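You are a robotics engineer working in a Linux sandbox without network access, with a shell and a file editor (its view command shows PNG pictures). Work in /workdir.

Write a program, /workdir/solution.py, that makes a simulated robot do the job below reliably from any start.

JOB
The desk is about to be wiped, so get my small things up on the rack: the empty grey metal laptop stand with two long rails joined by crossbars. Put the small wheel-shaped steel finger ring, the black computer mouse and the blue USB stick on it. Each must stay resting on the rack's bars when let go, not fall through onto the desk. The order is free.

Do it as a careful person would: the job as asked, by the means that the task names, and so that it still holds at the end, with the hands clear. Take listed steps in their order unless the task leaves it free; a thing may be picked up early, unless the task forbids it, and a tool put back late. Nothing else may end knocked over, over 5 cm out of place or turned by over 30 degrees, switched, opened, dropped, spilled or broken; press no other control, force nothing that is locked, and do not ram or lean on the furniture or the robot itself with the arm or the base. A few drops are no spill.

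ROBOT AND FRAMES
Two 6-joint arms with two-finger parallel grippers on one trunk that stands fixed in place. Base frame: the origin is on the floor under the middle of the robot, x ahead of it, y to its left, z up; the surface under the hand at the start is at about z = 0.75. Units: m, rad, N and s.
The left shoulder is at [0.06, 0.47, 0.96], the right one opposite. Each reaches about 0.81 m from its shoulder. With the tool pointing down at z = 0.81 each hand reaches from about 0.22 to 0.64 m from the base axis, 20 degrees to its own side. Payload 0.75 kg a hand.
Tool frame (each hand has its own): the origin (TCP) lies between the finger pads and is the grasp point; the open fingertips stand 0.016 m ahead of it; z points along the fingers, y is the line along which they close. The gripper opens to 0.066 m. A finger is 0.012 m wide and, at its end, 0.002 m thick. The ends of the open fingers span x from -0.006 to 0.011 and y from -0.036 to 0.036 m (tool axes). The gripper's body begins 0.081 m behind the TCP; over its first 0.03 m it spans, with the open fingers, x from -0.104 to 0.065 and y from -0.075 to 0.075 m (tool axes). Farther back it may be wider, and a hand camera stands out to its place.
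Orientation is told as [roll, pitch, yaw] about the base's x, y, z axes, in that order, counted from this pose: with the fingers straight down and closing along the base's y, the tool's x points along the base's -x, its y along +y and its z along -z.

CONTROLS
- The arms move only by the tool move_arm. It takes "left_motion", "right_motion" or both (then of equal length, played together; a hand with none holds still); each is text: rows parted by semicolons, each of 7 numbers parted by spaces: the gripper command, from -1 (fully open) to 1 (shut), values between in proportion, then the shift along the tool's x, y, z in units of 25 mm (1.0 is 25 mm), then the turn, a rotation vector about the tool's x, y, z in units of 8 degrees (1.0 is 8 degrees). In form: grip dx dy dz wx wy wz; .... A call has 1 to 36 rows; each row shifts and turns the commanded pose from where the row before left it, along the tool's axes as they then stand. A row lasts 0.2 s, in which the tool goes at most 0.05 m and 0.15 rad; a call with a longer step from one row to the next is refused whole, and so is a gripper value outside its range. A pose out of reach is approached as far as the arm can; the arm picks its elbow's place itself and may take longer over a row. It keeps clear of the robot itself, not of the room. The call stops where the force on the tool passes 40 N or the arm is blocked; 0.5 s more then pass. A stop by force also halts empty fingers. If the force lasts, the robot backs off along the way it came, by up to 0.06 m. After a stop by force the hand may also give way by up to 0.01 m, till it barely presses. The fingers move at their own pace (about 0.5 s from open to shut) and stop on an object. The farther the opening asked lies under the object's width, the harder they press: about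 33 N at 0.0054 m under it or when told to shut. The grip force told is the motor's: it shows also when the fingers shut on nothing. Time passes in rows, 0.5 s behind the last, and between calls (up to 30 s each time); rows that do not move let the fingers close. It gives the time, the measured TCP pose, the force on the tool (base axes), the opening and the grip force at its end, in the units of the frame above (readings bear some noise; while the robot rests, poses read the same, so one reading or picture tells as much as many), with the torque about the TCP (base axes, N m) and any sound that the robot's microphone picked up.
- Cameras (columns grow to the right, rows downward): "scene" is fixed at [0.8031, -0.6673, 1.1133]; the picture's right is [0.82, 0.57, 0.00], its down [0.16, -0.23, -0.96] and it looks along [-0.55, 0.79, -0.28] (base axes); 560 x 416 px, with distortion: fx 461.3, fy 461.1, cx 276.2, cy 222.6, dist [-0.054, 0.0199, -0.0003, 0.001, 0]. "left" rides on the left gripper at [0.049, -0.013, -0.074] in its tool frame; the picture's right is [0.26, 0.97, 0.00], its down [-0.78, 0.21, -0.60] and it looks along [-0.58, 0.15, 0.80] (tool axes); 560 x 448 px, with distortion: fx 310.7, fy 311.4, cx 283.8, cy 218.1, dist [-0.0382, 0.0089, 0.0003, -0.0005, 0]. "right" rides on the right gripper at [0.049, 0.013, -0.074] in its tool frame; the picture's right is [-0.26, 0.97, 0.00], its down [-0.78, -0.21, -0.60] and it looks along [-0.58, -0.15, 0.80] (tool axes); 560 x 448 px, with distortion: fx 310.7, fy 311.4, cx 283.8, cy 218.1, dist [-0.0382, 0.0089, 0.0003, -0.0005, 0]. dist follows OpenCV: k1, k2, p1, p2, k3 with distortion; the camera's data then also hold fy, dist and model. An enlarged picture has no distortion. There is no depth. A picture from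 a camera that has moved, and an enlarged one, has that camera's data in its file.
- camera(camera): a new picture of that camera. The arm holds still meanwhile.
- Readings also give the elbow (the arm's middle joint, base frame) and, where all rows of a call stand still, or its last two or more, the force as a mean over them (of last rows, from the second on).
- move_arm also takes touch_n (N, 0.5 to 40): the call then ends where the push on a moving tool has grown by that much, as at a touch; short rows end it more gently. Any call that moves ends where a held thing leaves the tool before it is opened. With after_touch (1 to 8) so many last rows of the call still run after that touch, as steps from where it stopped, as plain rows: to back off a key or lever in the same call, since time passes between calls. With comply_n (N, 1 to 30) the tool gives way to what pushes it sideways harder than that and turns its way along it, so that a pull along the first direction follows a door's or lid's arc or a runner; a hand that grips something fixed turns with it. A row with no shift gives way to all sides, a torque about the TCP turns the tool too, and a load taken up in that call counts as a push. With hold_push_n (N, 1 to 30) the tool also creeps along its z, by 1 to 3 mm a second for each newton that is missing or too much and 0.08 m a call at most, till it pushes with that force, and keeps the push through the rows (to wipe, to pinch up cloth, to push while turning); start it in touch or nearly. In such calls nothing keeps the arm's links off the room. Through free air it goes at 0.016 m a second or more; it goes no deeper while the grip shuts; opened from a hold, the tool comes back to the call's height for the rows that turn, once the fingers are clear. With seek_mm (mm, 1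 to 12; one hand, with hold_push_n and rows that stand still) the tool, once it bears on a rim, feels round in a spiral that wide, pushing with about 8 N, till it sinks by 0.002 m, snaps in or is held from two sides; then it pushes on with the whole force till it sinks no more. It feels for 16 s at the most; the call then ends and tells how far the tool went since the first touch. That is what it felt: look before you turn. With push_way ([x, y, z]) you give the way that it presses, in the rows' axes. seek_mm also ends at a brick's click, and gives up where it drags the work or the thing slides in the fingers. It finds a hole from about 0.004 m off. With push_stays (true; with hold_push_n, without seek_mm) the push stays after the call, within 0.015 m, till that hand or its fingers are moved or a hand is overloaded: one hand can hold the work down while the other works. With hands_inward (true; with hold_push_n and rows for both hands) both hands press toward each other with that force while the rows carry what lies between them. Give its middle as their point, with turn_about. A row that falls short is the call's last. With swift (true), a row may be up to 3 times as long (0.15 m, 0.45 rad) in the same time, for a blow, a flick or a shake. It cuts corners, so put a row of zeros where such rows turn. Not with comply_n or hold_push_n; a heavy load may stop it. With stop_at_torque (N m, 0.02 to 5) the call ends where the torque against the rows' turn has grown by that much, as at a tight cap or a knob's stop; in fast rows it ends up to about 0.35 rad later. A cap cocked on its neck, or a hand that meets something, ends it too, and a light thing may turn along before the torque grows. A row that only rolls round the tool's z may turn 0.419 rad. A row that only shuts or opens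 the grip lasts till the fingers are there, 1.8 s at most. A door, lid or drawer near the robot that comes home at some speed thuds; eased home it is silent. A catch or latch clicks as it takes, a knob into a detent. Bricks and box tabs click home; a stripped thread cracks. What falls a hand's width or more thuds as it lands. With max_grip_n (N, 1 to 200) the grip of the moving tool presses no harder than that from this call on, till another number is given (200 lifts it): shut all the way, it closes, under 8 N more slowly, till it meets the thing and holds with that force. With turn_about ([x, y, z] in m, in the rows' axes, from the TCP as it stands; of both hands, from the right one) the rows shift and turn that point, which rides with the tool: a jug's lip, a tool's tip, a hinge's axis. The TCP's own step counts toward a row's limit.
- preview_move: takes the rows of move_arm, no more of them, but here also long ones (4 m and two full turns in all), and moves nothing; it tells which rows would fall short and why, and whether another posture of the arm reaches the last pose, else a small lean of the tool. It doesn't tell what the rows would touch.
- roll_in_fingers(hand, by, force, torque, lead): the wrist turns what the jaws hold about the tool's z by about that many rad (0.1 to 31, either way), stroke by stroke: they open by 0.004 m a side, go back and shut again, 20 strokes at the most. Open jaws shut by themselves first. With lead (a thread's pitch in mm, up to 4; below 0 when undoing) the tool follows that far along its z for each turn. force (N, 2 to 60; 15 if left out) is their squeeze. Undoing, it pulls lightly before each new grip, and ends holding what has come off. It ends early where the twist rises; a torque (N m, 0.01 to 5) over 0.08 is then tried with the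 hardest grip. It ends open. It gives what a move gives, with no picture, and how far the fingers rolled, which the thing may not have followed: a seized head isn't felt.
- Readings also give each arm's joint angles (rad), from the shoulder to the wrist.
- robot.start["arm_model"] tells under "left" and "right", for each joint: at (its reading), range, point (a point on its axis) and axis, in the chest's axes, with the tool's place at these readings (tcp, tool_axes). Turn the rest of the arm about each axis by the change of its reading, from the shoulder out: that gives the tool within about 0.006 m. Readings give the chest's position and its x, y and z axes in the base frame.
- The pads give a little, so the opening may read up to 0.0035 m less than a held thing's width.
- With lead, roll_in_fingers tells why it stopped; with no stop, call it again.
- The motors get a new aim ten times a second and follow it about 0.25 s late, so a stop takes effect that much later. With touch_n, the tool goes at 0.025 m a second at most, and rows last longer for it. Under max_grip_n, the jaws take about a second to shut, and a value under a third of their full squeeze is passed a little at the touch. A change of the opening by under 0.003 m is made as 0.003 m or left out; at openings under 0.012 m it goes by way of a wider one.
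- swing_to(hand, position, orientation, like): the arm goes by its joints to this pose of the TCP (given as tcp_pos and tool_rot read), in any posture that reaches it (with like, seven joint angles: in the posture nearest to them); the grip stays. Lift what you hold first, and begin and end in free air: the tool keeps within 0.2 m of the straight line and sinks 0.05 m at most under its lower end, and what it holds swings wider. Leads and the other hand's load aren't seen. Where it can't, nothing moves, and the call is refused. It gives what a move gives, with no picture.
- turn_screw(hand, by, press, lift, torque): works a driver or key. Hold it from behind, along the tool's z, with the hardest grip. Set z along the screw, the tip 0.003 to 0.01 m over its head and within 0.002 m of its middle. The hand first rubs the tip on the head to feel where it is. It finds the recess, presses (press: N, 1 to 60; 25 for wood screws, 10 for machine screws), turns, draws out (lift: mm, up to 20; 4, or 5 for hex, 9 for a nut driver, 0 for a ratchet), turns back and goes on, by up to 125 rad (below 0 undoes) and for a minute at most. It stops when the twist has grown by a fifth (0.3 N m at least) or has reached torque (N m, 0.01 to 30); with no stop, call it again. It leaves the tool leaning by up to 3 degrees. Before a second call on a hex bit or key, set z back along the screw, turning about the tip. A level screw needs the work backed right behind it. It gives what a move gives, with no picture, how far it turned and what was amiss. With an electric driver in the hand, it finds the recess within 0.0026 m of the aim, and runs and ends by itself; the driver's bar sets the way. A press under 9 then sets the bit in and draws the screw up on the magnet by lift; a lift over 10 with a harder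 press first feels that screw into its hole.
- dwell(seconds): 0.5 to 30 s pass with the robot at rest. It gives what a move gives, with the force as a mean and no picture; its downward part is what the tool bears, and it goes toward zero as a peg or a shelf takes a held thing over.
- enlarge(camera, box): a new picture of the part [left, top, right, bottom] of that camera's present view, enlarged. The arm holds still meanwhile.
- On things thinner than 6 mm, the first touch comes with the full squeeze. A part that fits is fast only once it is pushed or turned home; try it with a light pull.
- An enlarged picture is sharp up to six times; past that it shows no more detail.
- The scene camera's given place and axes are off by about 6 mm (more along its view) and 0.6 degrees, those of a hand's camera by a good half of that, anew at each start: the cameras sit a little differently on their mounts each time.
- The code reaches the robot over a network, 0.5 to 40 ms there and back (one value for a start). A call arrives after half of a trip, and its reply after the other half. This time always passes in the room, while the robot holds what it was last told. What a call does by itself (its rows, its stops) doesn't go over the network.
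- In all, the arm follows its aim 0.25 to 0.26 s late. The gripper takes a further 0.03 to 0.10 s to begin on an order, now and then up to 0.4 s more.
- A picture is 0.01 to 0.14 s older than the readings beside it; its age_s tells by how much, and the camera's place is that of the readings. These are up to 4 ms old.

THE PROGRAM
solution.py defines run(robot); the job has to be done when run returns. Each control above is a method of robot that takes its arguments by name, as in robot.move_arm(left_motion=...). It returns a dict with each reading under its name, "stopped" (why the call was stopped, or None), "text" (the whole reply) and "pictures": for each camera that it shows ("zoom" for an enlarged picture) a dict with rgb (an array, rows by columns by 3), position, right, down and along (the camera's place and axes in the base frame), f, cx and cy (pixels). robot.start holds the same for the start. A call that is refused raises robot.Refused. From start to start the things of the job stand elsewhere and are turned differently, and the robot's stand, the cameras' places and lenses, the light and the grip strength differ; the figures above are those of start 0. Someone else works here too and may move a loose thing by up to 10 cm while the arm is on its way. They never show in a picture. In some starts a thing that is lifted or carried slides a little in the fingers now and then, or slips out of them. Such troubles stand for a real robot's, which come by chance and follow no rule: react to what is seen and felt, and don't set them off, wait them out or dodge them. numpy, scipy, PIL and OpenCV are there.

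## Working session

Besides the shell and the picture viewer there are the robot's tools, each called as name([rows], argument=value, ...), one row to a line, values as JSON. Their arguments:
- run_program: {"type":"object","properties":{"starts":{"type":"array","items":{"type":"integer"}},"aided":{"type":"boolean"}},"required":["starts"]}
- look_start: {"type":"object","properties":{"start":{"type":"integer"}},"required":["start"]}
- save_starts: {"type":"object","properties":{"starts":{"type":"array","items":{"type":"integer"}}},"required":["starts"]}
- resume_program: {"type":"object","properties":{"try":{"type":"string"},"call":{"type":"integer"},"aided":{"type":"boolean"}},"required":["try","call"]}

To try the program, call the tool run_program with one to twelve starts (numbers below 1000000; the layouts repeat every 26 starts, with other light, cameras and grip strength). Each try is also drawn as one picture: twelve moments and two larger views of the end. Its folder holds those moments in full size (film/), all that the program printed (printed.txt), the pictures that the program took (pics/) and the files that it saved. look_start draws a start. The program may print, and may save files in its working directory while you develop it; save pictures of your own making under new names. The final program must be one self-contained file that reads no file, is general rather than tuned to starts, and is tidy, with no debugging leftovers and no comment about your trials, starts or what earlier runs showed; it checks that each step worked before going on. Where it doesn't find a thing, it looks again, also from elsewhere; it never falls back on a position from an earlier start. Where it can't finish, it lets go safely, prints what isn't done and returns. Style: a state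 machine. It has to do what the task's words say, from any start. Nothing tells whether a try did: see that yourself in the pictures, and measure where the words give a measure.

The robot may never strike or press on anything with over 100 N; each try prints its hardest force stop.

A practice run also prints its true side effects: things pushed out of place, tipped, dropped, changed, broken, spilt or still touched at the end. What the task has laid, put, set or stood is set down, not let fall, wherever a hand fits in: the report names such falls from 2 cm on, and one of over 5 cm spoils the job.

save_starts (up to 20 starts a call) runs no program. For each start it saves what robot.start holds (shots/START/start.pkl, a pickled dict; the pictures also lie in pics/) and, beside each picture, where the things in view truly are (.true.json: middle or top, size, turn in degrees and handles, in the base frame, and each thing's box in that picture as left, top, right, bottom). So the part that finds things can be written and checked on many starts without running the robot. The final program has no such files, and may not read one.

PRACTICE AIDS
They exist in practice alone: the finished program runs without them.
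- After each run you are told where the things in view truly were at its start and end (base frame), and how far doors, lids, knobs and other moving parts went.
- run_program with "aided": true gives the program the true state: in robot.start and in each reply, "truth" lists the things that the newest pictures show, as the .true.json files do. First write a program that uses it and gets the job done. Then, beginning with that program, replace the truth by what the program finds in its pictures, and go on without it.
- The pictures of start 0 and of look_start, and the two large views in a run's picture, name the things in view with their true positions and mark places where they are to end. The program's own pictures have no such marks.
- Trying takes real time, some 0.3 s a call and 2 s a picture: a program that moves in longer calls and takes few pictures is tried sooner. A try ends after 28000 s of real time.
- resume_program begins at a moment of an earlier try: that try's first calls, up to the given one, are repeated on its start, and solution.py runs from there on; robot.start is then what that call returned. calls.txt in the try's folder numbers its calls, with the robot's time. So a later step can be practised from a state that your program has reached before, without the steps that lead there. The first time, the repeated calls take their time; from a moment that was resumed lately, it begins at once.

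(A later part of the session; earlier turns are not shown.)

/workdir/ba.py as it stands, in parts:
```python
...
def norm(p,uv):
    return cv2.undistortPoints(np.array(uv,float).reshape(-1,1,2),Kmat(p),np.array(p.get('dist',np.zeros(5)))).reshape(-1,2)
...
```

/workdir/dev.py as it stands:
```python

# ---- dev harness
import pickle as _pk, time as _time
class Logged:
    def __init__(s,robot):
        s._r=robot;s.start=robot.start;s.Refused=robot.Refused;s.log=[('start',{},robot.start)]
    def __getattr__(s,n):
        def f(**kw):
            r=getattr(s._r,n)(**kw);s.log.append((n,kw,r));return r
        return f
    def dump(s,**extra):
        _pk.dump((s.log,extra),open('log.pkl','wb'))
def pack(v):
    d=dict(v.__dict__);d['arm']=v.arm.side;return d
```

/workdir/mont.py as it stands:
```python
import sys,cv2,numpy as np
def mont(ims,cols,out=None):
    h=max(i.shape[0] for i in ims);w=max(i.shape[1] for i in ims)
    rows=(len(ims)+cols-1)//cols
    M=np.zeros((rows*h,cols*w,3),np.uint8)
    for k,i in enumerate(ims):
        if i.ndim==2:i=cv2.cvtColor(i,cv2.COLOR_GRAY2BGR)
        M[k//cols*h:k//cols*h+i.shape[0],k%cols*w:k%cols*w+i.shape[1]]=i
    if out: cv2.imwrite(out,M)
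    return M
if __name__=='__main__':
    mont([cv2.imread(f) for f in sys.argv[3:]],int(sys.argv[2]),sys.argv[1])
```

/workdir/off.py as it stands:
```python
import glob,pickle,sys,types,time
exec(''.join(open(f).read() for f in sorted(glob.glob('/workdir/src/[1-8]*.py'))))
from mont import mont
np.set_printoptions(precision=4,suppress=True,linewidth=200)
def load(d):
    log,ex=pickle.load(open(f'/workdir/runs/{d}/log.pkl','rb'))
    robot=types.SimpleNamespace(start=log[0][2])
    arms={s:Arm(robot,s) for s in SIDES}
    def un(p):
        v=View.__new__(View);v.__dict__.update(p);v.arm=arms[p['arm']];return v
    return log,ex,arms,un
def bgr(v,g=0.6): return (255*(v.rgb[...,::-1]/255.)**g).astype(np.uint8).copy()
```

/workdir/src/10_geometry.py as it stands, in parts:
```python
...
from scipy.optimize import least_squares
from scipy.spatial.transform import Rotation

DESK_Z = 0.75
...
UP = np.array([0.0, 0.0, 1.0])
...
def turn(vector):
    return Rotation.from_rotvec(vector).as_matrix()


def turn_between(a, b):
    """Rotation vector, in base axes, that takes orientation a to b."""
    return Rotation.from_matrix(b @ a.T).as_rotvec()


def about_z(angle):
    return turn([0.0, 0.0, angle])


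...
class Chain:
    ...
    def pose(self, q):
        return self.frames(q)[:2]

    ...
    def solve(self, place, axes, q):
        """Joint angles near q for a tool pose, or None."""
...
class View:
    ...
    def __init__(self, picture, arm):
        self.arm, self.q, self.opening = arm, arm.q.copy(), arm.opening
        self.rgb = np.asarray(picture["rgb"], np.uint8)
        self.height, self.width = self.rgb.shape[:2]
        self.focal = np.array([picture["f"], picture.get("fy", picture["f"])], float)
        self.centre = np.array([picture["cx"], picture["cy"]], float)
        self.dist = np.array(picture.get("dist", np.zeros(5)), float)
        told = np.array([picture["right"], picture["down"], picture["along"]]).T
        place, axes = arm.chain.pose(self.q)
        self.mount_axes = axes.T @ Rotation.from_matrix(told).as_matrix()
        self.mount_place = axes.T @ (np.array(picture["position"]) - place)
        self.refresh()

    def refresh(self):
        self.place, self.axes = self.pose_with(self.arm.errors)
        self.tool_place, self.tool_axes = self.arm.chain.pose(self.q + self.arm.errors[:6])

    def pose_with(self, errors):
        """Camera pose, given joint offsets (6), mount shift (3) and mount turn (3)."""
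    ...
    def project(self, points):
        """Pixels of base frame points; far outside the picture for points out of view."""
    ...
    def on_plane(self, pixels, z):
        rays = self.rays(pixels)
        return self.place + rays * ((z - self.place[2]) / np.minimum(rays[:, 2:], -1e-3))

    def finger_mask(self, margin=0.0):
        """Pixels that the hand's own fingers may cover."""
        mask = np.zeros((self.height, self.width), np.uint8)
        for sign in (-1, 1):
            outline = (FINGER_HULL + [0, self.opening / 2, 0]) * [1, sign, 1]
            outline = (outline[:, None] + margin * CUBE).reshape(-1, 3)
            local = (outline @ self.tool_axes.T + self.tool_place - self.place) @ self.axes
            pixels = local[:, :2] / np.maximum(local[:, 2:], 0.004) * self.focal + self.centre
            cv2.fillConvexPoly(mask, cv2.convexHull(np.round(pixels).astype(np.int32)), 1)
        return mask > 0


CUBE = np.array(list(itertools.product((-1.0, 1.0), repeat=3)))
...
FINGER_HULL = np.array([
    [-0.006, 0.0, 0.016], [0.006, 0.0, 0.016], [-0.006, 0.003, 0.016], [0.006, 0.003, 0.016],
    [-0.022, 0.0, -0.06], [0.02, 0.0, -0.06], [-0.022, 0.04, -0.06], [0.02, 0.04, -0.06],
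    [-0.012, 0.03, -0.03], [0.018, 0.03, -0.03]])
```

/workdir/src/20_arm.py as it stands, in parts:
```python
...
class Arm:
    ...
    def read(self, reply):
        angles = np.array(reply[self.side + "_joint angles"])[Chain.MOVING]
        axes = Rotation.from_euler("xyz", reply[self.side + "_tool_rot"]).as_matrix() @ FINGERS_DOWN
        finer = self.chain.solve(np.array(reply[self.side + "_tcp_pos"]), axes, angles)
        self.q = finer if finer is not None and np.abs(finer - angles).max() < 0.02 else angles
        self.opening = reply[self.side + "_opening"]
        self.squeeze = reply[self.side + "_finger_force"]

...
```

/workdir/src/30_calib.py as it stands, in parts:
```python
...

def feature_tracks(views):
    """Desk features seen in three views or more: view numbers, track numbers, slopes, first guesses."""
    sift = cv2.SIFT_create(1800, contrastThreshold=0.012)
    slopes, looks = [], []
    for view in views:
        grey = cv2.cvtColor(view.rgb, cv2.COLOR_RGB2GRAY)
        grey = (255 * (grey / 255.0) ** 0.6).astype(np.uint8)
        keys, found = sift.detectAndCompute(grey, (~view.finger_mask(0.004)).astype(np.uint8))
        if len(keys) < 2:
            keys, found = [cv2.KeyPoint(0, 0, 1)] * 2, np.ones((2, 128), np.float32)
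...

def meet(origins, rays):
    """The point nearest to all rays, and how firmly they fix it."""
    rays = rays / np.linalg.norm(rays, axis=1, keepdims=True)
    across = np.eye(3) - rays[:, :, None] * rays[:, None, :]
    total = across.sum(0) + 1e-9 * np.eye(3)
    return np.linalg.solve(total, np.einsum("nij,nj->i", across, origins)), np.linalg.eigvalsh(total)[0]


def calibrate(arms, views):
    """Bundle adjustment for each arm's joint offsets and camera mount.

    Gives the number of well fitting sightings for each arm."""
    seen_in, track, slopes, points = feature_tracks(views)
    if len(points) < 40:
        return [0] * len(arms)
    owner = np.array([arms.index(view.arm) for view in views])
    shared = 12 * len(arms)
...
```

View /workdir/v/a.png

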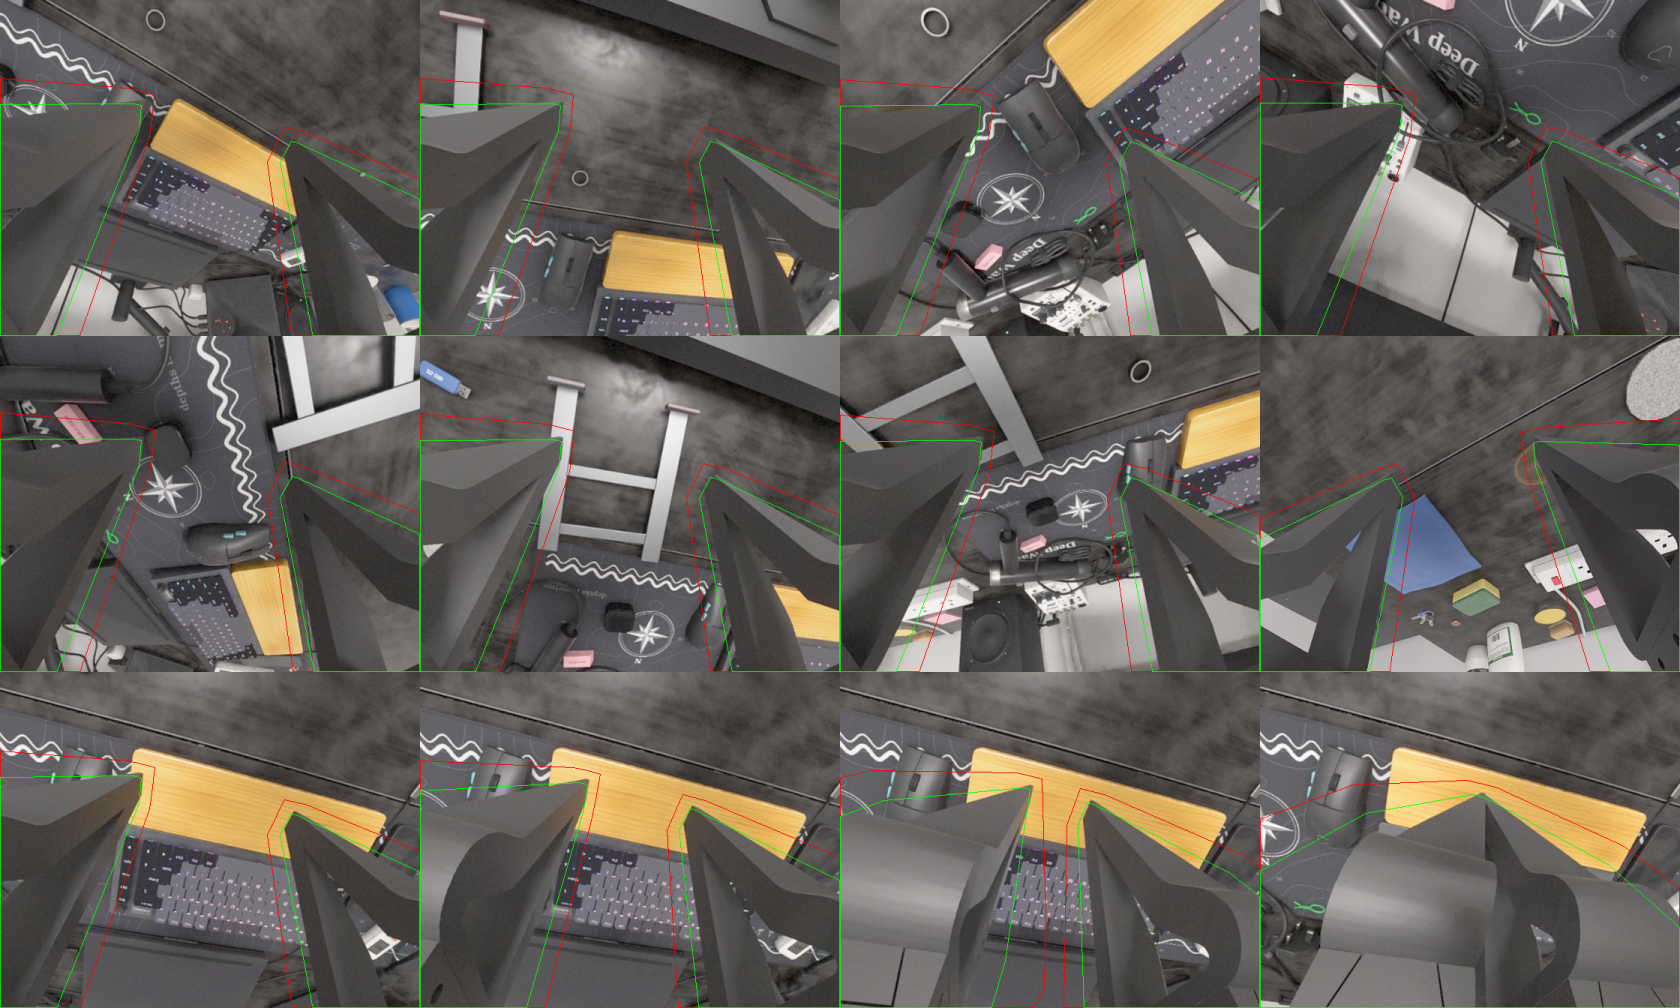

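View /workdir/v/b.png

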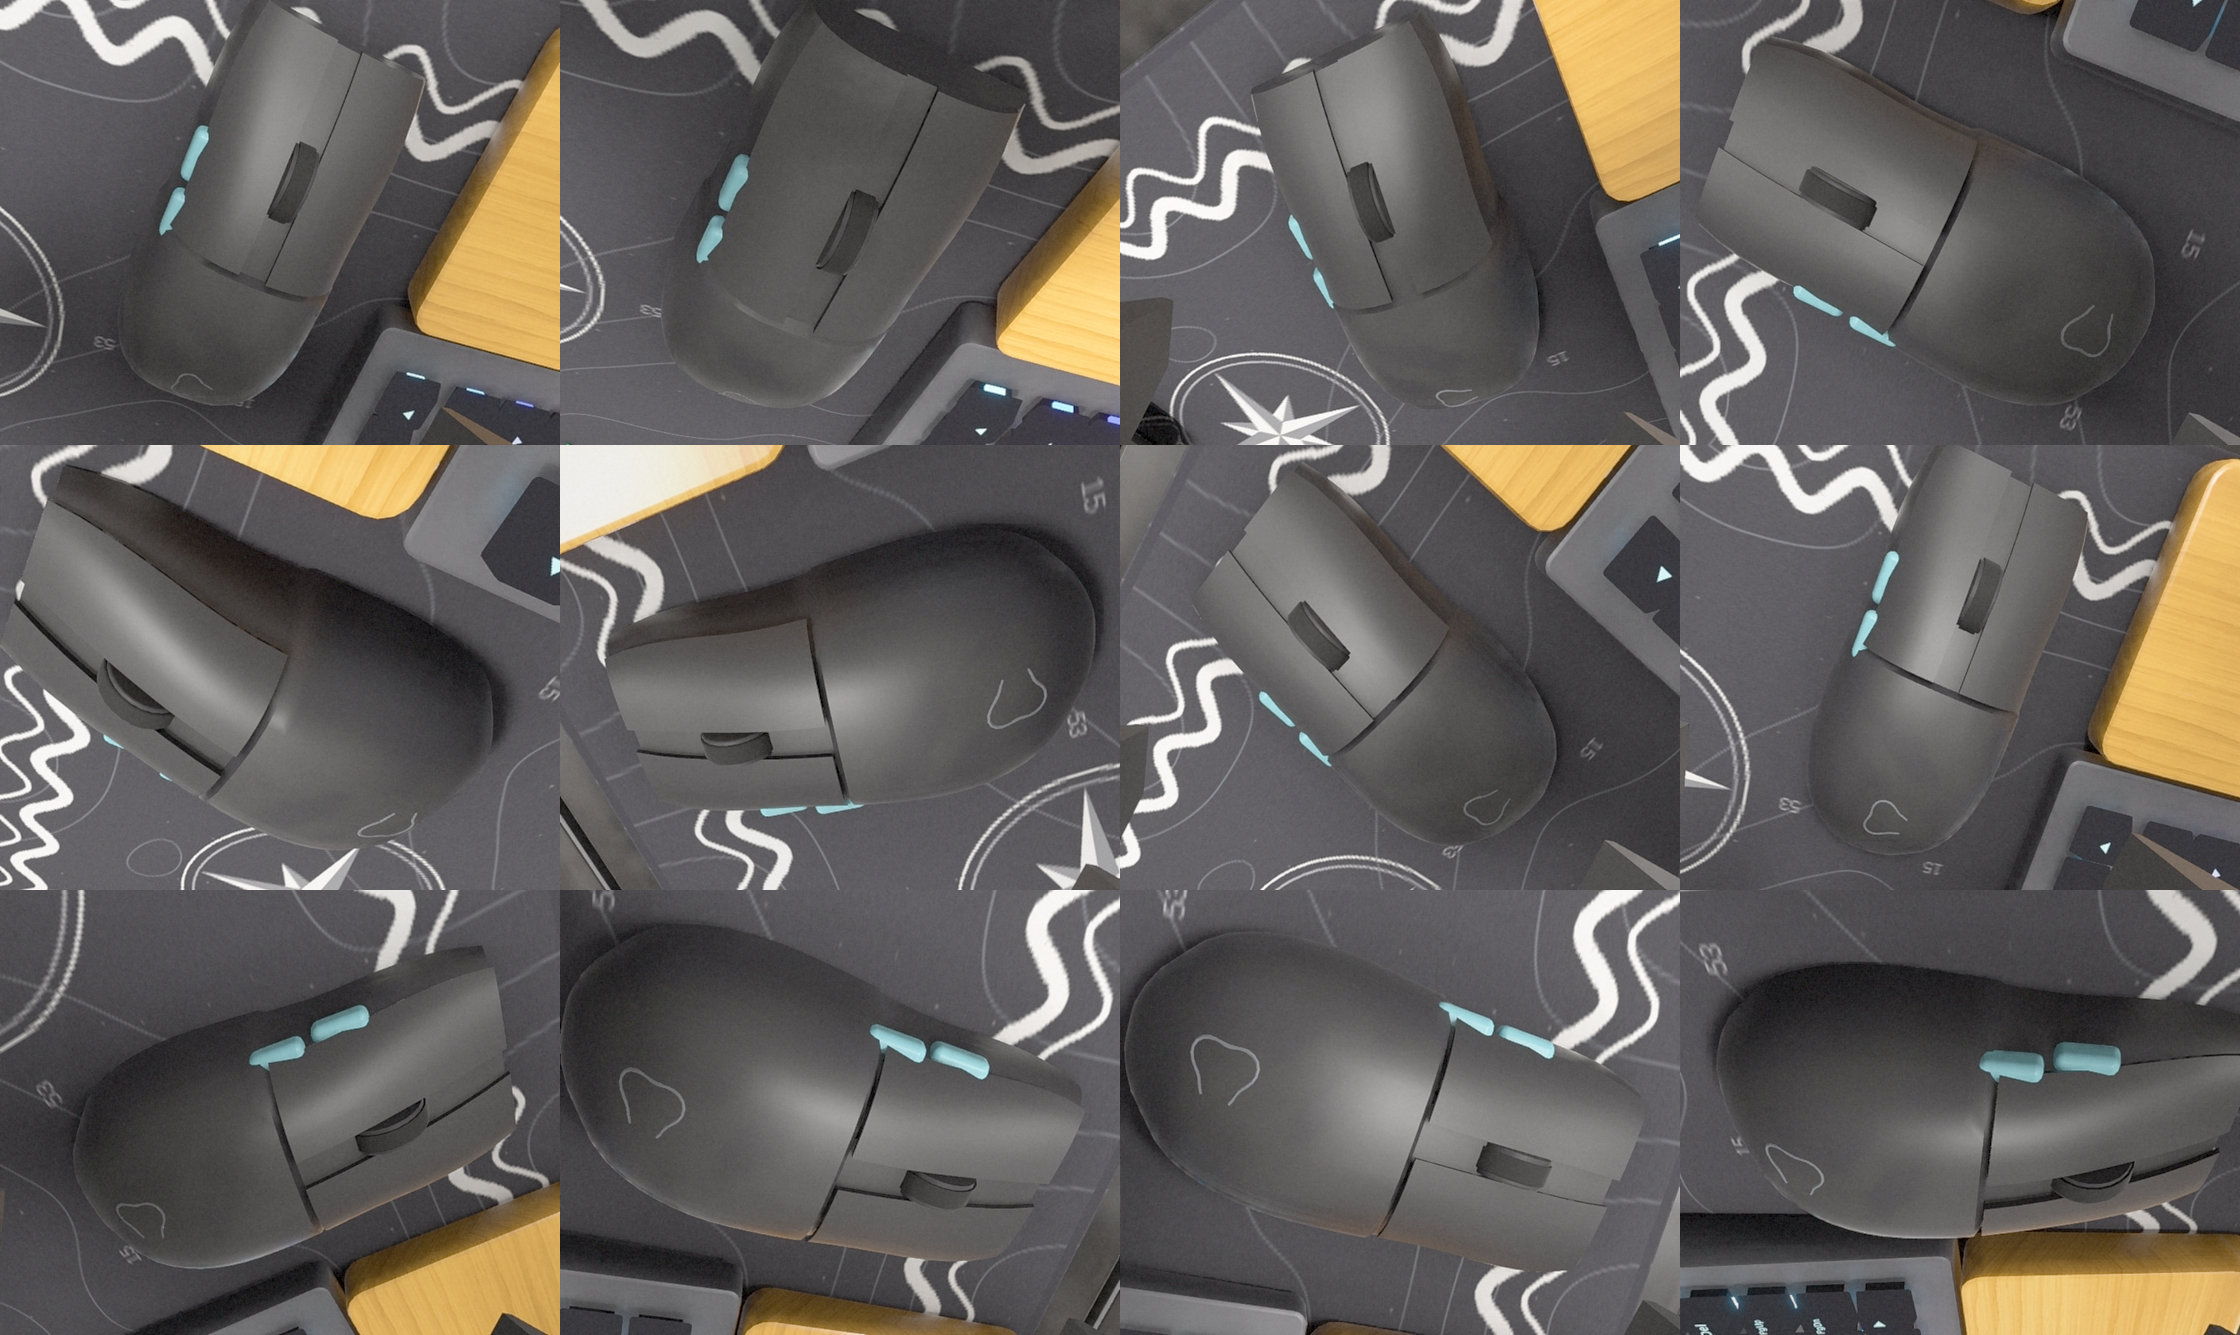

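```bash
cd /workdir; python3 - <<'E'
s=open('src/10_geometry.py').read()
a=s.index('    def finger_mask');
s=s[:a]+'''    def sample(self, image, points):
        """An image's values at a grid of base frame points."""
        pixels = self.project(points).astype(np.float32)
        return cv2.remap(image, pixels[..., 0], pixels[..., 1], cv2.INTER_LINEAR)

    def shows(self, points):
        """Which base frame points lie in the picture and clear of the fingers."""
        column, row = np.moveaxis(np.round(self.project(points)).astype(int), -1, 0)
        inside = (column > 1) & (column < self.width - 2) & (row > 1) & (row < self.height - 2)
        return inside & self.clear[np.where(inside, row, 0), np.where(inside, column, 0)]

    def clear_of_fingers(self, margin):
        """Pixels that the hand's own fingers do not cover."""
        mask = np.ones((self.height, self.width), np.uint8)
        for sign in (-1, 1):
            outline = (FINGER_HULL + [0, self.opening / 2, 0]) * [1, sign, 1]
            outline = (outline[:, None] + margin * CUBE).reshape(-1, 3)
            local = (outline @ self.tool_axes.T + self.tool_place - self.place) @ self.axes
            pixels = local[:, :2] / np.maximum(local[:, 2:], 0.004) * self.focal + self.centre
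            cv2.fillConvexPoly(mask, cv2.convexHull(np.round(pixels).astype(np.int32)), 0)
        return mask > 0


def level_grid(low, high, z, step):
    """Points of a level plane; rows run along x, columns along y."""
    x, y = np.meshgrid(np.arange(low[0], high[0], step), np.arange(low[1], high[1], step), indexing="ij")
    return np.stack([x, y, np.full_like(x, z)], -1)


'''+s[s.index('CUBE = '):]
s=s.replace('''        self.tool_place, self.tool_axes = self.arm.chain.pose(self.q + self.arm.errors[:6])
''','''        self.tool_place, self.tool_axes = self.arm.chain.pose(self.q + self.arm.errors[:6])
        self.clear = self.clear_of_fingers(0.002 if self.arm.errors.any() else 0.006)
''')
s=s.replace('''        self.height, self.width = self.rgb.shape[:2]
''','''        self.height, self.width = self.rgb.shape[:2]
        self.grey = np.log(self.rgb.mean(2, dtype=np.float32) + 8)
''')
s=s.replace('[-0.022, 0.0, -0.06], [0.02, 0.0, -0.06], [-0.022, 0.04, -0.06], [0.02, 0.04, -0.06],','[-0.018, 0.0, -0.06], [0.018, 0.0, -0.06], [-0.018, 0.04, -0.06], [0.018, 0.04, -0.06],')
open('src/10_geometry.py','w').write(s)
s=open('src/30_calib.py').read()
a=s.index('def feature_tracks');b=s.index('def meet')
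s=s[:a]+'''def desk_features(view):
    """Pixels and descriptors of features, found in the picture as seen from straight above."""
    step = np.clip((view.place[2] - DESK_Z) / 330, 0.0006, 0.001)
    grid = level_grid(view.place[:2] - 380 * step, view.place[:2] + 380 * step, DESK_Z, step)
    seen = view.shows(grid).astype(np.float32)
    grey = view.sample(view.grey, grid) * seen
    weight = cv2.GaussianBlur(seen, (0, 0), 14) + 1e-6
    detail = (grey - cv2.GaussianBlur(grey, (0, 0), 14) / weight) * seen
    detail /= np.sqrt(cv2.GaussianBlur(detail ** 2, (0, 0), 14) / weight) + 0.06
    image = np.clip(128 + 50 * detail, 0, 255).astype(np.uint8)
    sift = cv2.SIFT_create(1500, contrastThreshold=0.03, enable_precise_upscale=True)
    keys = sift.detect(image, cv2.erode(seen.astype(np.uint8), np.ones((11, 11))))
    keys = [cv2.KeyPoint(*spot, size, 0) for spot, size in {key.pt: key.size for key in keys}.items() if size < 12]
    if len(keys) < 2:
        return np.zeros((0, 2)), np.zeros((0, 128))
    keys, looks = sift.compute(image, keys)
    spots = grid[0, 0] + step * np.array([(key.pt[1], key.pt[0], 0) for key in keys])
    return view.project(spots), np.sqrt(looks / (looks.sum(1, keepdims=True) + 1e-6))


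def feature_tracks(views, features, gate):
    """Features seen in three views or more: view numbers, track numbers, slopes, first guesses."""
    parent = {}

    def root(node):
        while parent.setdefault(node, node) != node:
            node = parent[node]
        return node

    usable = [i for i, (pixels, _) in enumerate(features) if len(pixels) > 10]
    spots = {i: views[i].on_plane(features[i][0], DESK_Z)[:, :2] for i in usable}
    slopes = {i: views[i].slopes(features[i][0]) for i in usable}
    for i, j in itertools.combinations(usable, 2):
        likeness = np.where(cdist(spots[i], spots[j]) < gate, features[i][1] @ features[j][1].T, 0.0)
        own = np.arange(len(likeness))
        best = likeness.argmax(1)
        second, first = np.partition(likeness, -2, axis=1)[:, -2:].T
        clear = (first > 0.9) & (1 - first < 0.55 * (1 - second)) & (likeness.argmax(0)[best] == own)
        a, b = own[clear], best[clear]
        if len(a) < 14:
            continue
        agree = cv2.findEssentialMat(slopes[i][a], slopes[j][b], np.eye(3), cv2.RANSAC, 0.999, 0.003)[1]
        if agree is not None and agree.sum() >= 12:
            for m, n in zip(a[agree[:, 0] > 0], b[agree[:, 0] > 0]):
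                parent[root((i, m))] = root((j, n))
    groups = {}
    for node in list(parent):
        groups.setdefault(root(node), []).append(node)
    sightings, guesses = [], []
    for group in groups.values():
        if len(group) < 3 or len({i for i, _ in group}) < len(group):
            continue
        rays = np.array([views[i].axes @ np.r_[slopes[i][m], 1] for i, m in group])
        point, firmness = meet(np.array([views[i].place for i, _ in group]), rays)
        if firmness > 0.02 and abs(point[2] - DESK_Z) < 0.08:
            sightings += [(i, len(guesses), *slopes[i][m]) for i, m in group]
            guesses.append(point)
    sightings = np.array(sightings).reshape(-1, 4)
    return sightings[:, 0].astype(int), sightings[:, 1].astype(int), sightings[:, 2:], np.array(guesses)


'''+s[b:]
s=s.replace("feature_tracks(views)\n","feature_tracks(views, [desk_features(view) for view in views], gate)\n").replace("def calibrate(arms, views):","def calibrate(arms, views, gate=0.06):")
open('src/30_calib.py','w').write(s)
E
sed -i 's/^from scipy.spatial.transform/from scipy.spatial.distance import cdist\n&/' src/10_geometry.py
sed -i "s/v.arm=arms\[p\['arm'\]\];return v/v.arm=arms[p['arm']];v.grey=np.log(v.rgb.mean(2,dtype=np.float32)+8);v.refresh();return v/" off.py
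cat >> off.py <<'E'
def show_err(arms):
    for a in arms.values(): print(' ',np.degrees(a.errors[:6]).round(2),(a.errors[6:9]*1000).round(1),np.degrees(a.errors[9:]).round(2))
E
cat > t.py <<'E'
from off import *
log,ex,arms,un=load('007_start19')
V=[un(p) for p in ex['views']]
for VV,g in ((V,0.06),(V,0.02),(V+[un(p) for t,p in ex['more'] if t[-2:]!='_z' and t!='fing'],0.02)):
    t=time.time();print(calibrate(list(arms.values()),VV,g),time.time()-t);show_err(arms)
    X,ok,n,med,vs=calibrate.debug;print(len(X),med,vs.std(0)*1000)
    print(np.histogram(X[ok>0.9,2],np.arange(0.742,0.76,0.001))[0])
pickle.dump({s:a.errors for s,a in arms.items()},open('runs/007_start19/err.pkl','wb'))
X=X[(ok>0.9)&(n>3)];k=abs(X[:,2]-0.7515)<0.004;X=X[k]
im=np.zeros((500,1000,3),np.uint8)
for x in X: cv2.circle(im,(int(500-x[1]*1000),int(800-x[0]*1000)),3,[int(c) for c in cv2.applyColorMap(np.uint8([[(x[2]-0.7475)/0.008*255]]),cv2.COLORMAP_JET)[0,0]],-1)
cv2.imwrite('v/a.png',im)
E
python3 t.py
```

```text
[171, 930] 12.564477920532227
  [ 1.01 -0.12 -0.11 -2.16 -0.51  1.87] [ 1.  -2.1  0.3] [-0.12  0.11 -0.02]
  [-0.73 -0.03 -0.18  1.43  0.85 -2.27] [ 3.3  4.3 -5.1] [-0.39 -0.44 -0.06]
362 0.4300953126252363 [0.0389 0.0556 0.0545 0.2949 0.2069 0.2303]
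[  0   0   0   0   1   2  13  67 114  33   6   3  11  23  16   0   0   0]
[382, 1375] 12.176518440246582
  [ 0.99 -0.01 -0.1  -2.14 -0.5   1.86] [ 1.1 -2.1  0.5] [-0.14  0.08 -0.01]
  [-0.72 -0.13 -0.16  1.43  0.85 -2.3 ] [ 3.6  4.2 -5.1] [-0.42 -0.5  -0.06]
555 0.43481147118354413 [0.0676 0.0564 0.0557 0.3488 0.2923 0.207 ]
[  0   0   0   0   0   0   0  19 119 161  35   9  40  38  10   1   0   0]
[2042, 1824] 38.21858239173889
  [ 0.95  0.   -0.32 -2.21 -0.31  1.83] [ 1.1 -2.2  0.9] [-0.08  0.05 -0.02]
  [-0.82 -0.17 -0.16  1.39  0.8  -2.31] [ 3.6  4.1 -5.2] [-0.44 -0.47 -0.06]
1157 0.5143303848072869 [0.0805 0.0841 0.089  0.3749 0.3341 0.3409]
[  0   0   0   0   0   1   3  23 139 192  72  13  21 139  52  11   4   5]
```

```bash
cd /workdir; cat >> off.py <<'E'
def loadcal(d):
    log,ex,arms,un=load(d)
    for s,e in pickle.load(open(f'/workdir/runs/{d}/err.pkl','rb')).items(): arms[s].errors=e
    return log,ex,arms,un
E
cat > t.py <<'E'
from off import *
log,ex,arms,un=loadcal('007_start19')
M=[(t,un(p)) for t,p in ex['more']]
mont([bgr(v) for t,v in M if t=='stand_z']+[bgr(v) for t,v in M if t=='usb_z'][:2]+[bgr(v) for t,v in M if t=='ring_z'],4,'v/a.png')
E
python3 t.py
```

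```text
(no output)
```

View /workdir/v/a.png

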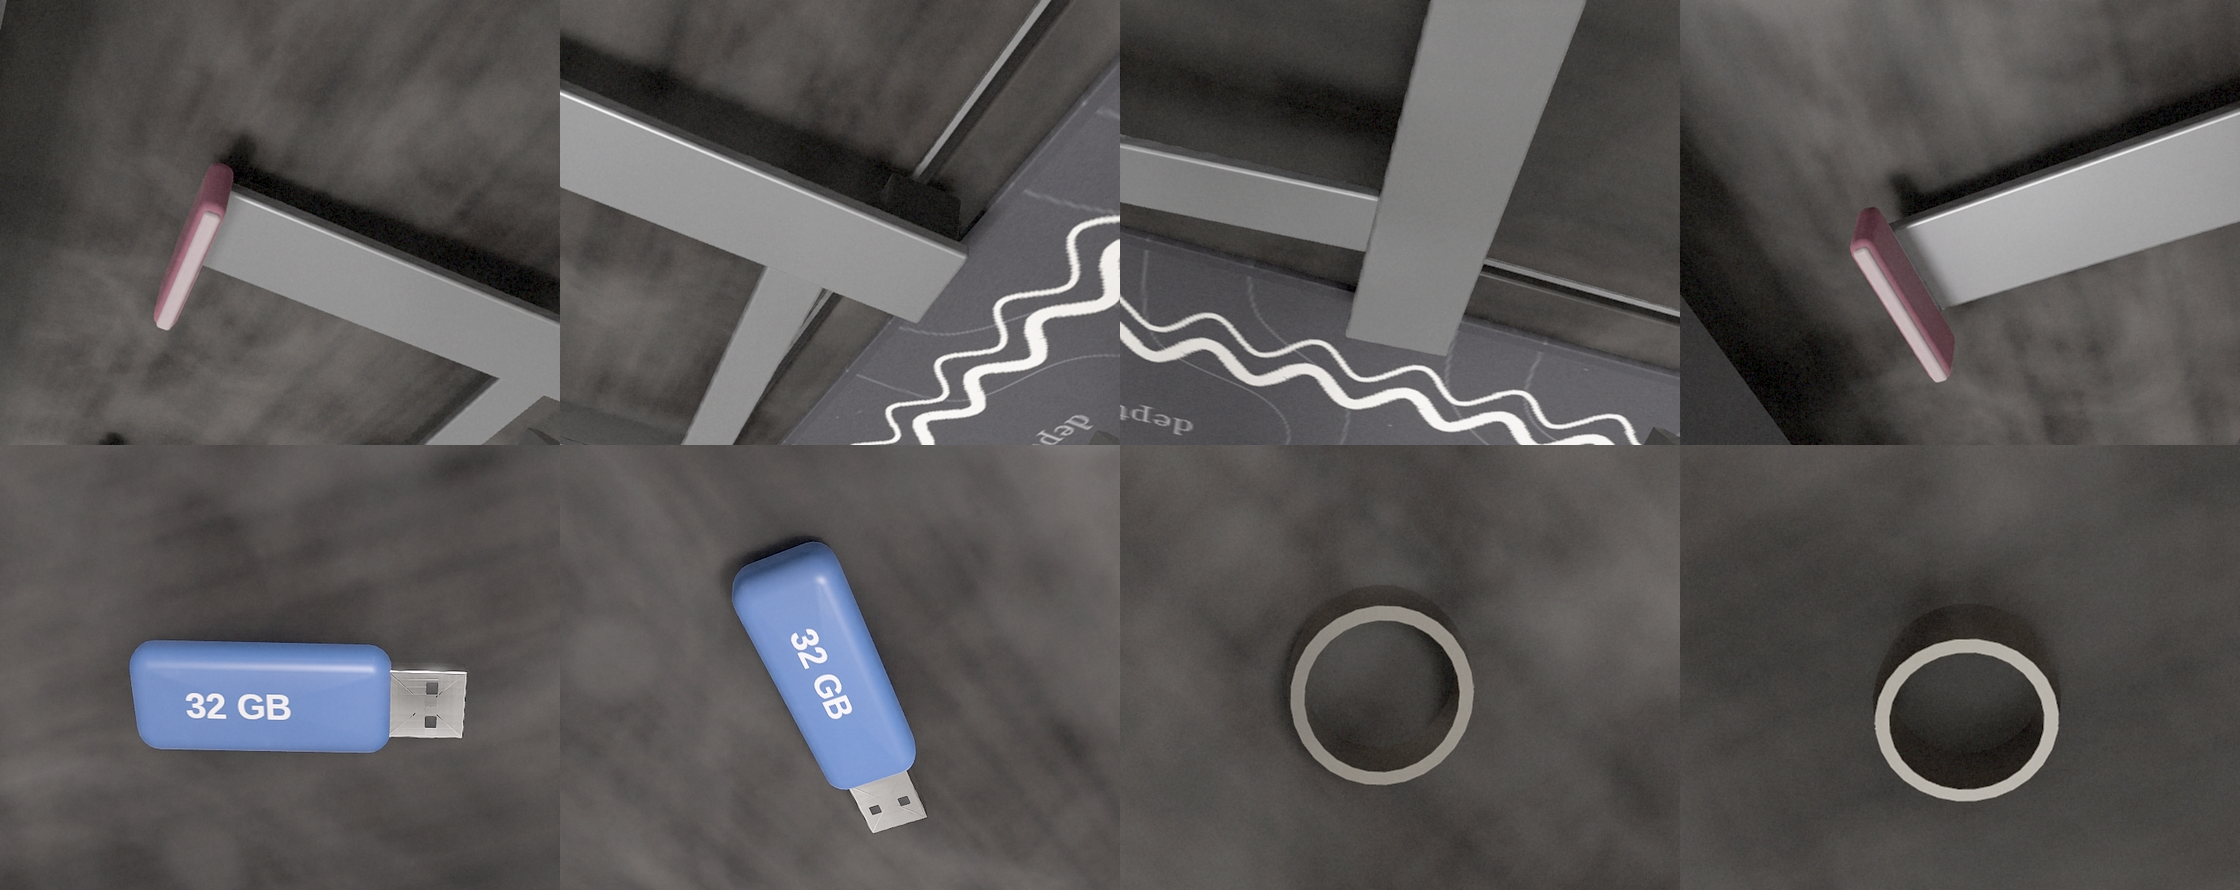

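```bash
cd /workdir; cat > src/40_outline.py <<'E'


# ---------------------------------------------------------------- fitting known outlines to pictures

@dataclass
class Pose:
    """Where a thing lies: place of its origin and its axes."""
    place: np.ndarray
    axes: np.ndarray

    @classmethod
    def level(cls, x, y, z, yaw):
        return cls(np.array([x, y, z], float), about_z(yaw))

    @property
    def yaw(self):
        return float(np.arctan2(self.axes[1, 0], self.axes[0, 0]))

    @property
    def tilt(self):
        return float(np.arccos(np.clip(self.axes[2, 2], -1, 1)))

    def world(self, points):
        return np.asarray(points, float) @ self.axes.T + self.place

    def local(self, points):
        return (np.asarray(points, float) - self.place) @ self.axes


@dataclass
class Outline:
    """Points on a thing's marks, in its own frame.

    A mark is a step (width 0, brighter to the left of its way) or a line of the
    given width, bright (shade 1) or dark (shade -1)."""
    points: np.ndarray
    ways: np.ndarray
    facing: np.ndarray
    width: np.ndarray
    shade: np.ndarray

    @classmethod
    def along(cls, corners, spacing, width=0.0, shade=1.0, facing=UP):
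        corners = np.asarray(corners, float)
        lengths = np.r_[0, np.cumsum(np.linalg.norm(np.diff(corners, axis=0), axis=1))]
        count = max(2, round(lengths[-1] / spacing))
        stops = np.linspace(0, lengths[-1], count + 1)
        ends = np.stack([np.interp(stops, lengths, axis) for axis in corners.T], 1)
        ways = np.diff(ends, axis=0)
        return cls((ends[1:] + ends[:-1]) / 2, ways / np.linalg.norm(ways, axis=1, keepdims=True),
                   np.tile(facing, (count, 1)), np.full(count, width), np.full(count, shade))

    @classmethod
    def join(cls, parts):
        return cls(*(np.concatenate(column) for column in zip(*(vars(part).values() for part in parts))))


def find_marks(outline, pose, view, reach, contrast):
    """Searches across each visible mark, up to reach (m).

    Gives the marks' numbers, pixel normals, found pixels, strengths and pixels per metre."""
    points, ways = pose.world(outline.points), outline.ways @ pose.axes.T
    sight = view.place - points
    distance = np.linalg.norm(sight, axis=1)
    front = np.sum(sight * (outline.facing @ pose.axes.T), 1) > 0.25 * distance
    index = np.flatnonzero(front & view.shows(points))
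    if not len(index):
        return index, np.zeros((0, 2)), np.zeros((0, 2)), np.zeros(0), np.zeros(0)
    pixels = view.project(points[index])
    way = view.project(points[index] + 0.0005 * ways[index]) - pixels
    way /= np.linalg.norm(way, axis=1, keepdims=True) + 1e-9
    normal = np.c_[way[:, 1], -way[:, 0]]
    scale = view.focal[0] / ((points[index] - view.place) @ view.axes[:, 2])
    span = max(2.5, reach * np.median(scale))
    offsets = np.linspace(-span, span, 2 * int(2 * span) + 1)
    width = (outline.width[index] * scale)[:, None]

    def profile(shift):
        across = pixels[:, None] + normal[:, None] * (offsets + shift)[..., None]
        total = 0
        for slide in (-1.5, 0.0, 1.5):
            at = (across + slide * way[:, None]).astype(np.float32)
            total = total + cv2.remap(view.smooth, at[..., 0], at[..., 1], cv2.INTER_LINEAR,
                                      borderMode=cv2.BORDER_REPLICATE)
        return total / 3 * outline.shade[index, None]

    flank = width / 2 + 1.6
    left, middle, right = profile(flank), profile(0 * flank), profile(-flank)
    ridge = middle - np.maximum(left, right) / 2 - (left + right) / 4
    response = np.where(width > 0, ridge, profile(0 * flank + 1.0) - profile(0 * flank - 1.0))
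    peaks = (response[:, 1:-1] >= response[:, :-2]) & (response[:, 1:-1] >= response[:, 2:])
    merit = np.tanh(response[:, 1:-1] / (4 * contrast)) * (1 - 0.4 * (offsets[1:-1] / span) ** 2)
    best = np.where(peaks, merit, -9).argmax(1) + 1
    rows = np.arange(len(index))
    before, peak, after = (response[rows, best + k] for k in (-1, 0, 1))
    finer = np.clip((before - after) / np.minimum(2 * (before + after - 2 * peak), -1e-6), -0.5, 0.5)
    found = pixels + normal * (offsets[best] + finer * (offsets[1] - offsets[0]))[:, None]
    return index, normal, found, np.where(peaks[rows, best - 1], peak, 0.0), scale


def fit_outline(outline, views, pose, spread, reaches, contrast):
    """Moves a pose until the outline lies on the pictures' marks.

    spread tells how far each of x, y, z and the turns about them is expected to be off.
    Gives the pose, the share of visible marks that were found and how many were visible."""
    first, spread = pose, np.asarray(spread, float)
    hits = visible = 0
    for reach in reaches:
        marks = [(view, *find_marks(outline, pose, view, reach, contrast)) for view in views]
        marks = [mark for mark in marks if len(mark[1])]
        if not marks:
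            return first, 0.0, 0
        for _ in range(4):
            slopes, misses, weights, hits = [], [], [], 0
            for view, index, normal, found, strength, scale in marks:
                points = pose.world(outline.points[index])
                pixels = view.project(points)
                slope = np.stack([np.sum((view.project(points + 1e-4 * axis) - pixels) * normal, 1) / 1e-4
                                  for axis in np.eye(3)], 1) / scale[:, None]
                miss = np.sum((found - pixels) * normal, 1) / scale
                noise = 0.0004 + 0.4 / scale
                good = strength > contrast
                slopes.append(np.c_[slope, np.cross(points - pose.place, slope)])
                misses.append(miss)
                weights.append(good / noise ** 2 / (1 + (miss / np.maximum(noise, reach / 3)) ** 2) ** 2)
                hits += np.sum(good & (np.abs(miss) < 1.5 * noise))
            slope, miss, weight = np.vstack(slopes), np.concatenate(misses), np.concatenate(weights) / 4
            moved = np.r_[pose.place - first.place, turn_between(first.axes, pose.axes)]
            step = np.linalg.solve(slope.T @ (slope * weight[:, None]) + np.diag(spread ** -2),
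                                   slope.T @ (weight * miss) - moved / spread ** 2)
            pose, visible = Pose(pose.place + step[:3], turn(step[3:]) @ pose.axes), len(miss)
    return pose, float(hits / visible), visible
E
python3 - <<'E'
s=open('src/10_geometry.py').read()
s=s.replace('''dtype=np.float32) + 8)
''','''dtype=np.float32) + 8)
        self.smooth = cv2.GaussianBlur(self.grey, (0, 0), 0.8)
''')
open('src/10_geometry.py','w').write(s)
s=open('off.py').read()
s=s.replace("v.refresh()","v.smooth=cv2.GaussianBlur(v.grey,(0,0),0.8);v.refresh()")
s+='''
def draw(v,pts,im=None,col=(0,0,255)):
    im=bgr(v) if im is None else im
    for p in v.project(pts):
        if np.abs(p).max()<5000: cv2.circle(im,tuple(np.round(p*16).astype(int)),14,col,-1,cv2.LINE_AA,4)
    return im
'''
open('off.py','w').write(s)
s=open('dev.py').read()
s=s.replace("return d","[d.pop(k) for k in ('grey','smooth','clear')];return d")
open('dev.py','w').write(s)
E
cat > t.py <<'E'
from off import *
log,ex,arms,un=loadcal('007_start19')
V=[un(p) for p in ex['views']];M=[(t,un(p)) for t,p in ex['more']]
g=level_grid([0.18,-0.3],[0.65,0.45],0.768,0.0005)
S=np.array([np.where(v.shows(g)[...,None],v.sample(v.rgb,g),np.nan) for v in V if v.arm.side=='right']+[np.where(v.shows(g)[...,None],v.sample(v.rgb,g),np.nan) for v in V[1:6:4]],np.float32)
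im=(255*(np.nan_to_num(np.nanmedian(S,0))[...,::-1]/255)**0.6).astype(np.uint8).copy()
for x in np.arange(0.2,0.65,0.05): cv2.putText(im,'%.2f'%x,(0,int((x-0.18)/0.0005)),0,0.5,(0,255,255))
for y in np.arange(-0.25,0.45,0.05): cv2.putText(im,'|%.2f'%y,(int((y+0.3)/0.0005),12),0,0.5,(0,255,255))
cv2.imwrite('v/a.png',im)
E
python3 t.py 2>/dev/null
```

```text
(no output)
```

View /workdir/v/a.png

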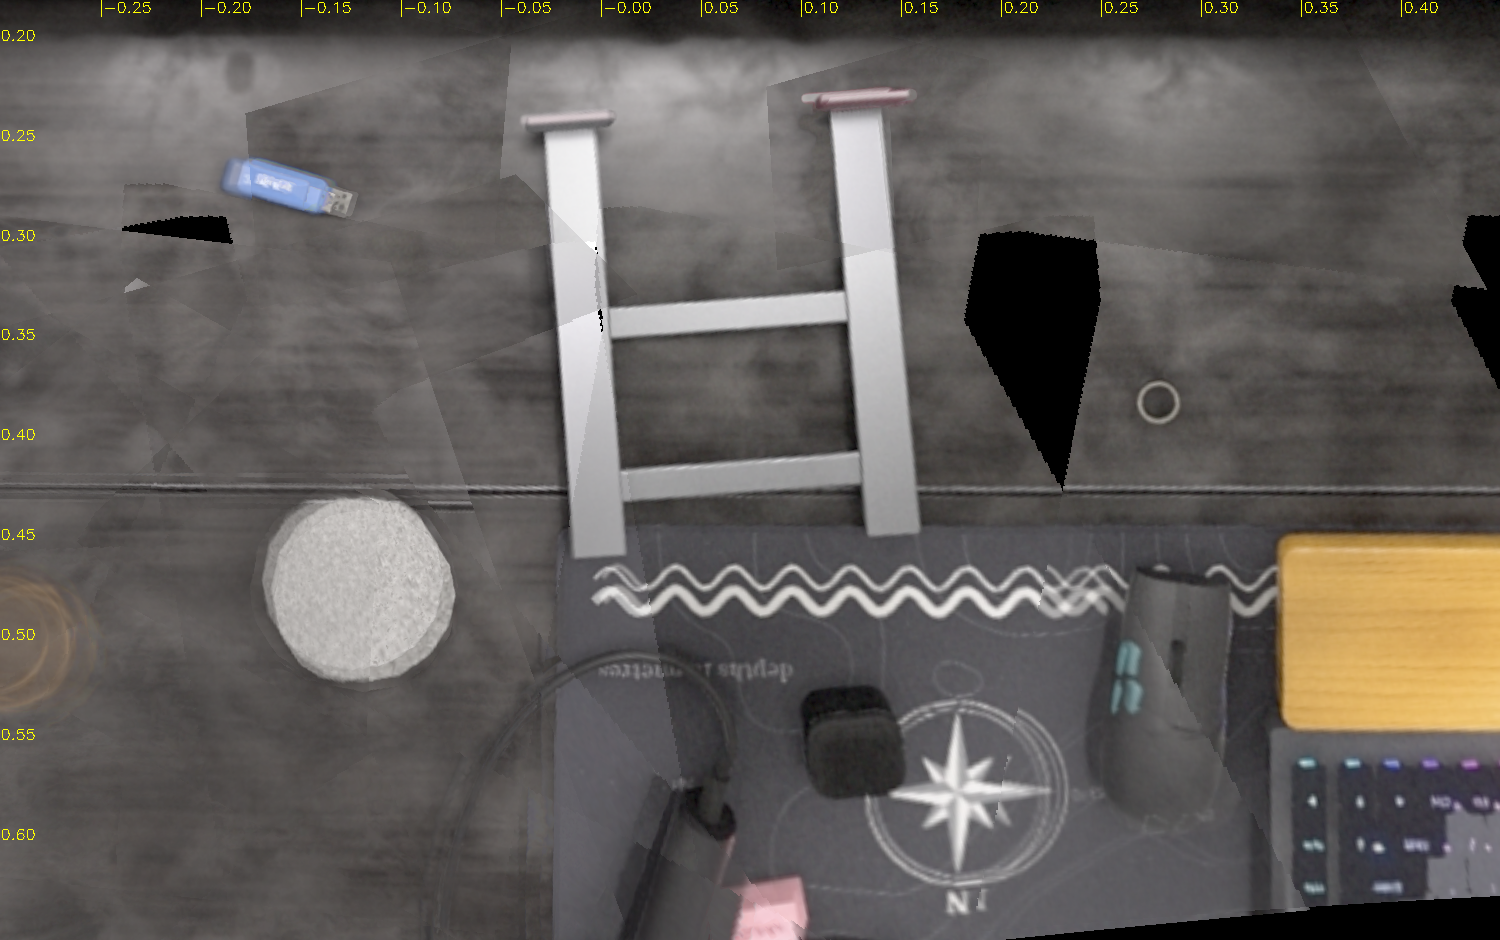

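```bash
cd /workdir; cat >> off.py <<'E'
def shapefit(make,x,views,reaches,contrast,prior=None):
    x=np.array(x,float);x0=x.copy()
    for reach in reaches:
        o,pose=make(x)
        marks=[(v,*find_marks(o,pose,v,reach,contrast)) for v in views]
        def res(x):
            o,pose=make(x);P=pose.world(o.points)
            r=[(np.sum((f-v.project(P[i]))*n,1)/sc*1000)[s>contrast] for v,i,n,f,s,sc in marks if len(i)]
            return np.r_[np.concatenate(r),(x-x0)/(0.02 if prior is None else prior)*0.3]
        out=least_squares(res,x,loss='cauchy',f_scale=max(0.25,reach*250),x_scale=0.001,diff_step=None);x=out.x
    print('median miss mm',np.median(np.abs(out.fun)),len(out.fun))
    return x
def seg(a,b,n,width=0.,shade=1.,facing=UP):
    a=np.array(a,float);b=np.array(b,float)
    return Outline.along([a,b],np.linalg.norm(b-a)/n,width,shade,facing)
E
cat > t.py <<'E'
from off import *
log,ex,arms,un=loadcal('007_start19')
V=[un(p) for p in ex['views']];M=[(t,un(p)) for t,p in ex['more']]
def make(x):
    cx,cy,yaw,a,w,u1,z0,sl,c1,c2,cw,z1,z2,roll=x
    P=[]
    z=lambda u:z0+sl*u
    for s in(-1,1):
        v=s*a
        P+=[seg([-0.08,v-w,z(-0.08)],[0.1,v-w,z(0.1)],30),seg([0.1,v+w,z(0.1)],[-0.08,v+w,z(-0.08)],30),seg([u1,v-0.01,z(u1)],[u1,v+0.01,z(u1)],6)]
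    for c,zc in((c1,z1),(c2,z2)):
        P+=[seg([c+cw,-0.05,zc+sl*cw],[c+cw,0.05,zc+sl*cw],20),seg([c-cw,0.05,zc-sl*cw],[c-cw,-0.05,zc-sl*cw],20)]
    return Outline.join(P),Pose(np.array([0.339,cy,0]),about_z(yaw)@turn([roll,0,0]))
VV=V+[v for t,v in M if t[:5]=='stand']
def mk(x):
    o,p=make(x);o.points[:,2]-=0.768;p.place[2]=0.768;return o,p
x=shapefit(mk,[0.339,0.064,0.07,0.072,0.013,0.115,0.768,0.03,0.0,0.08,0.008,0.767,0.77,0],VV,[0.005,0.003,0.002,0.001],0.1)
print(dict(zip('cx,cy,yaw,a,w,u1,z0,sl,c1,c2,cw,z1,z2,roll'.split(','),x.round(4).tolist())))
o,p=mk(x)
ims=[draw(v,p.world(o.points)) for t,v in M if t=='stand_z'][1:3]
def ring(x):
    t=np.linspace(0,2*np.pi,49);c=np.c_[np.cos(t),np.sin(t),0*t]
    A=Outline.along(c*0.01,0.002);B=Outline.along(c[::-1]*0.01,0.002);A.points*=x[3]/0.01;B.points*=x[4]/0.01
    return Outline.join([A,B]),Pose.level(*x[:3],0)
x=shapefit(ring,[0.381,0.279,0.758,0.011,0.0092],[v for t,v in M if t=='ring_z'],[0.003,0.002,0.001,0.0005],0.1);print(x)
o,p=ring(x);ims+=[draw(v,p.world(o.points)) for t,v in M if t=='ring_z'][:1]
mont(ims,3,'v/a.png')
E
python3 t.py
```

```text
median miss mm 0.14104300965479244 1134
{'cx': 0.339, 'cy': 0.0639, 'yaw': 0.0715, 'a': 0.0724, 'w': 0.0131, 'u1': 0.1102, 'z0': 0.769, 'sl': 0.0603, 'c1': -0.0016, 'c2': 0.0784, 'cw': 0.0075, 'z1': 0.7664, 'z2': 0.7714, 'roll': -0.0029}
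median miss mm 0.014617817685359531 129
[0.3834 0.2791 0.7612 0.0105 0.0089]
```

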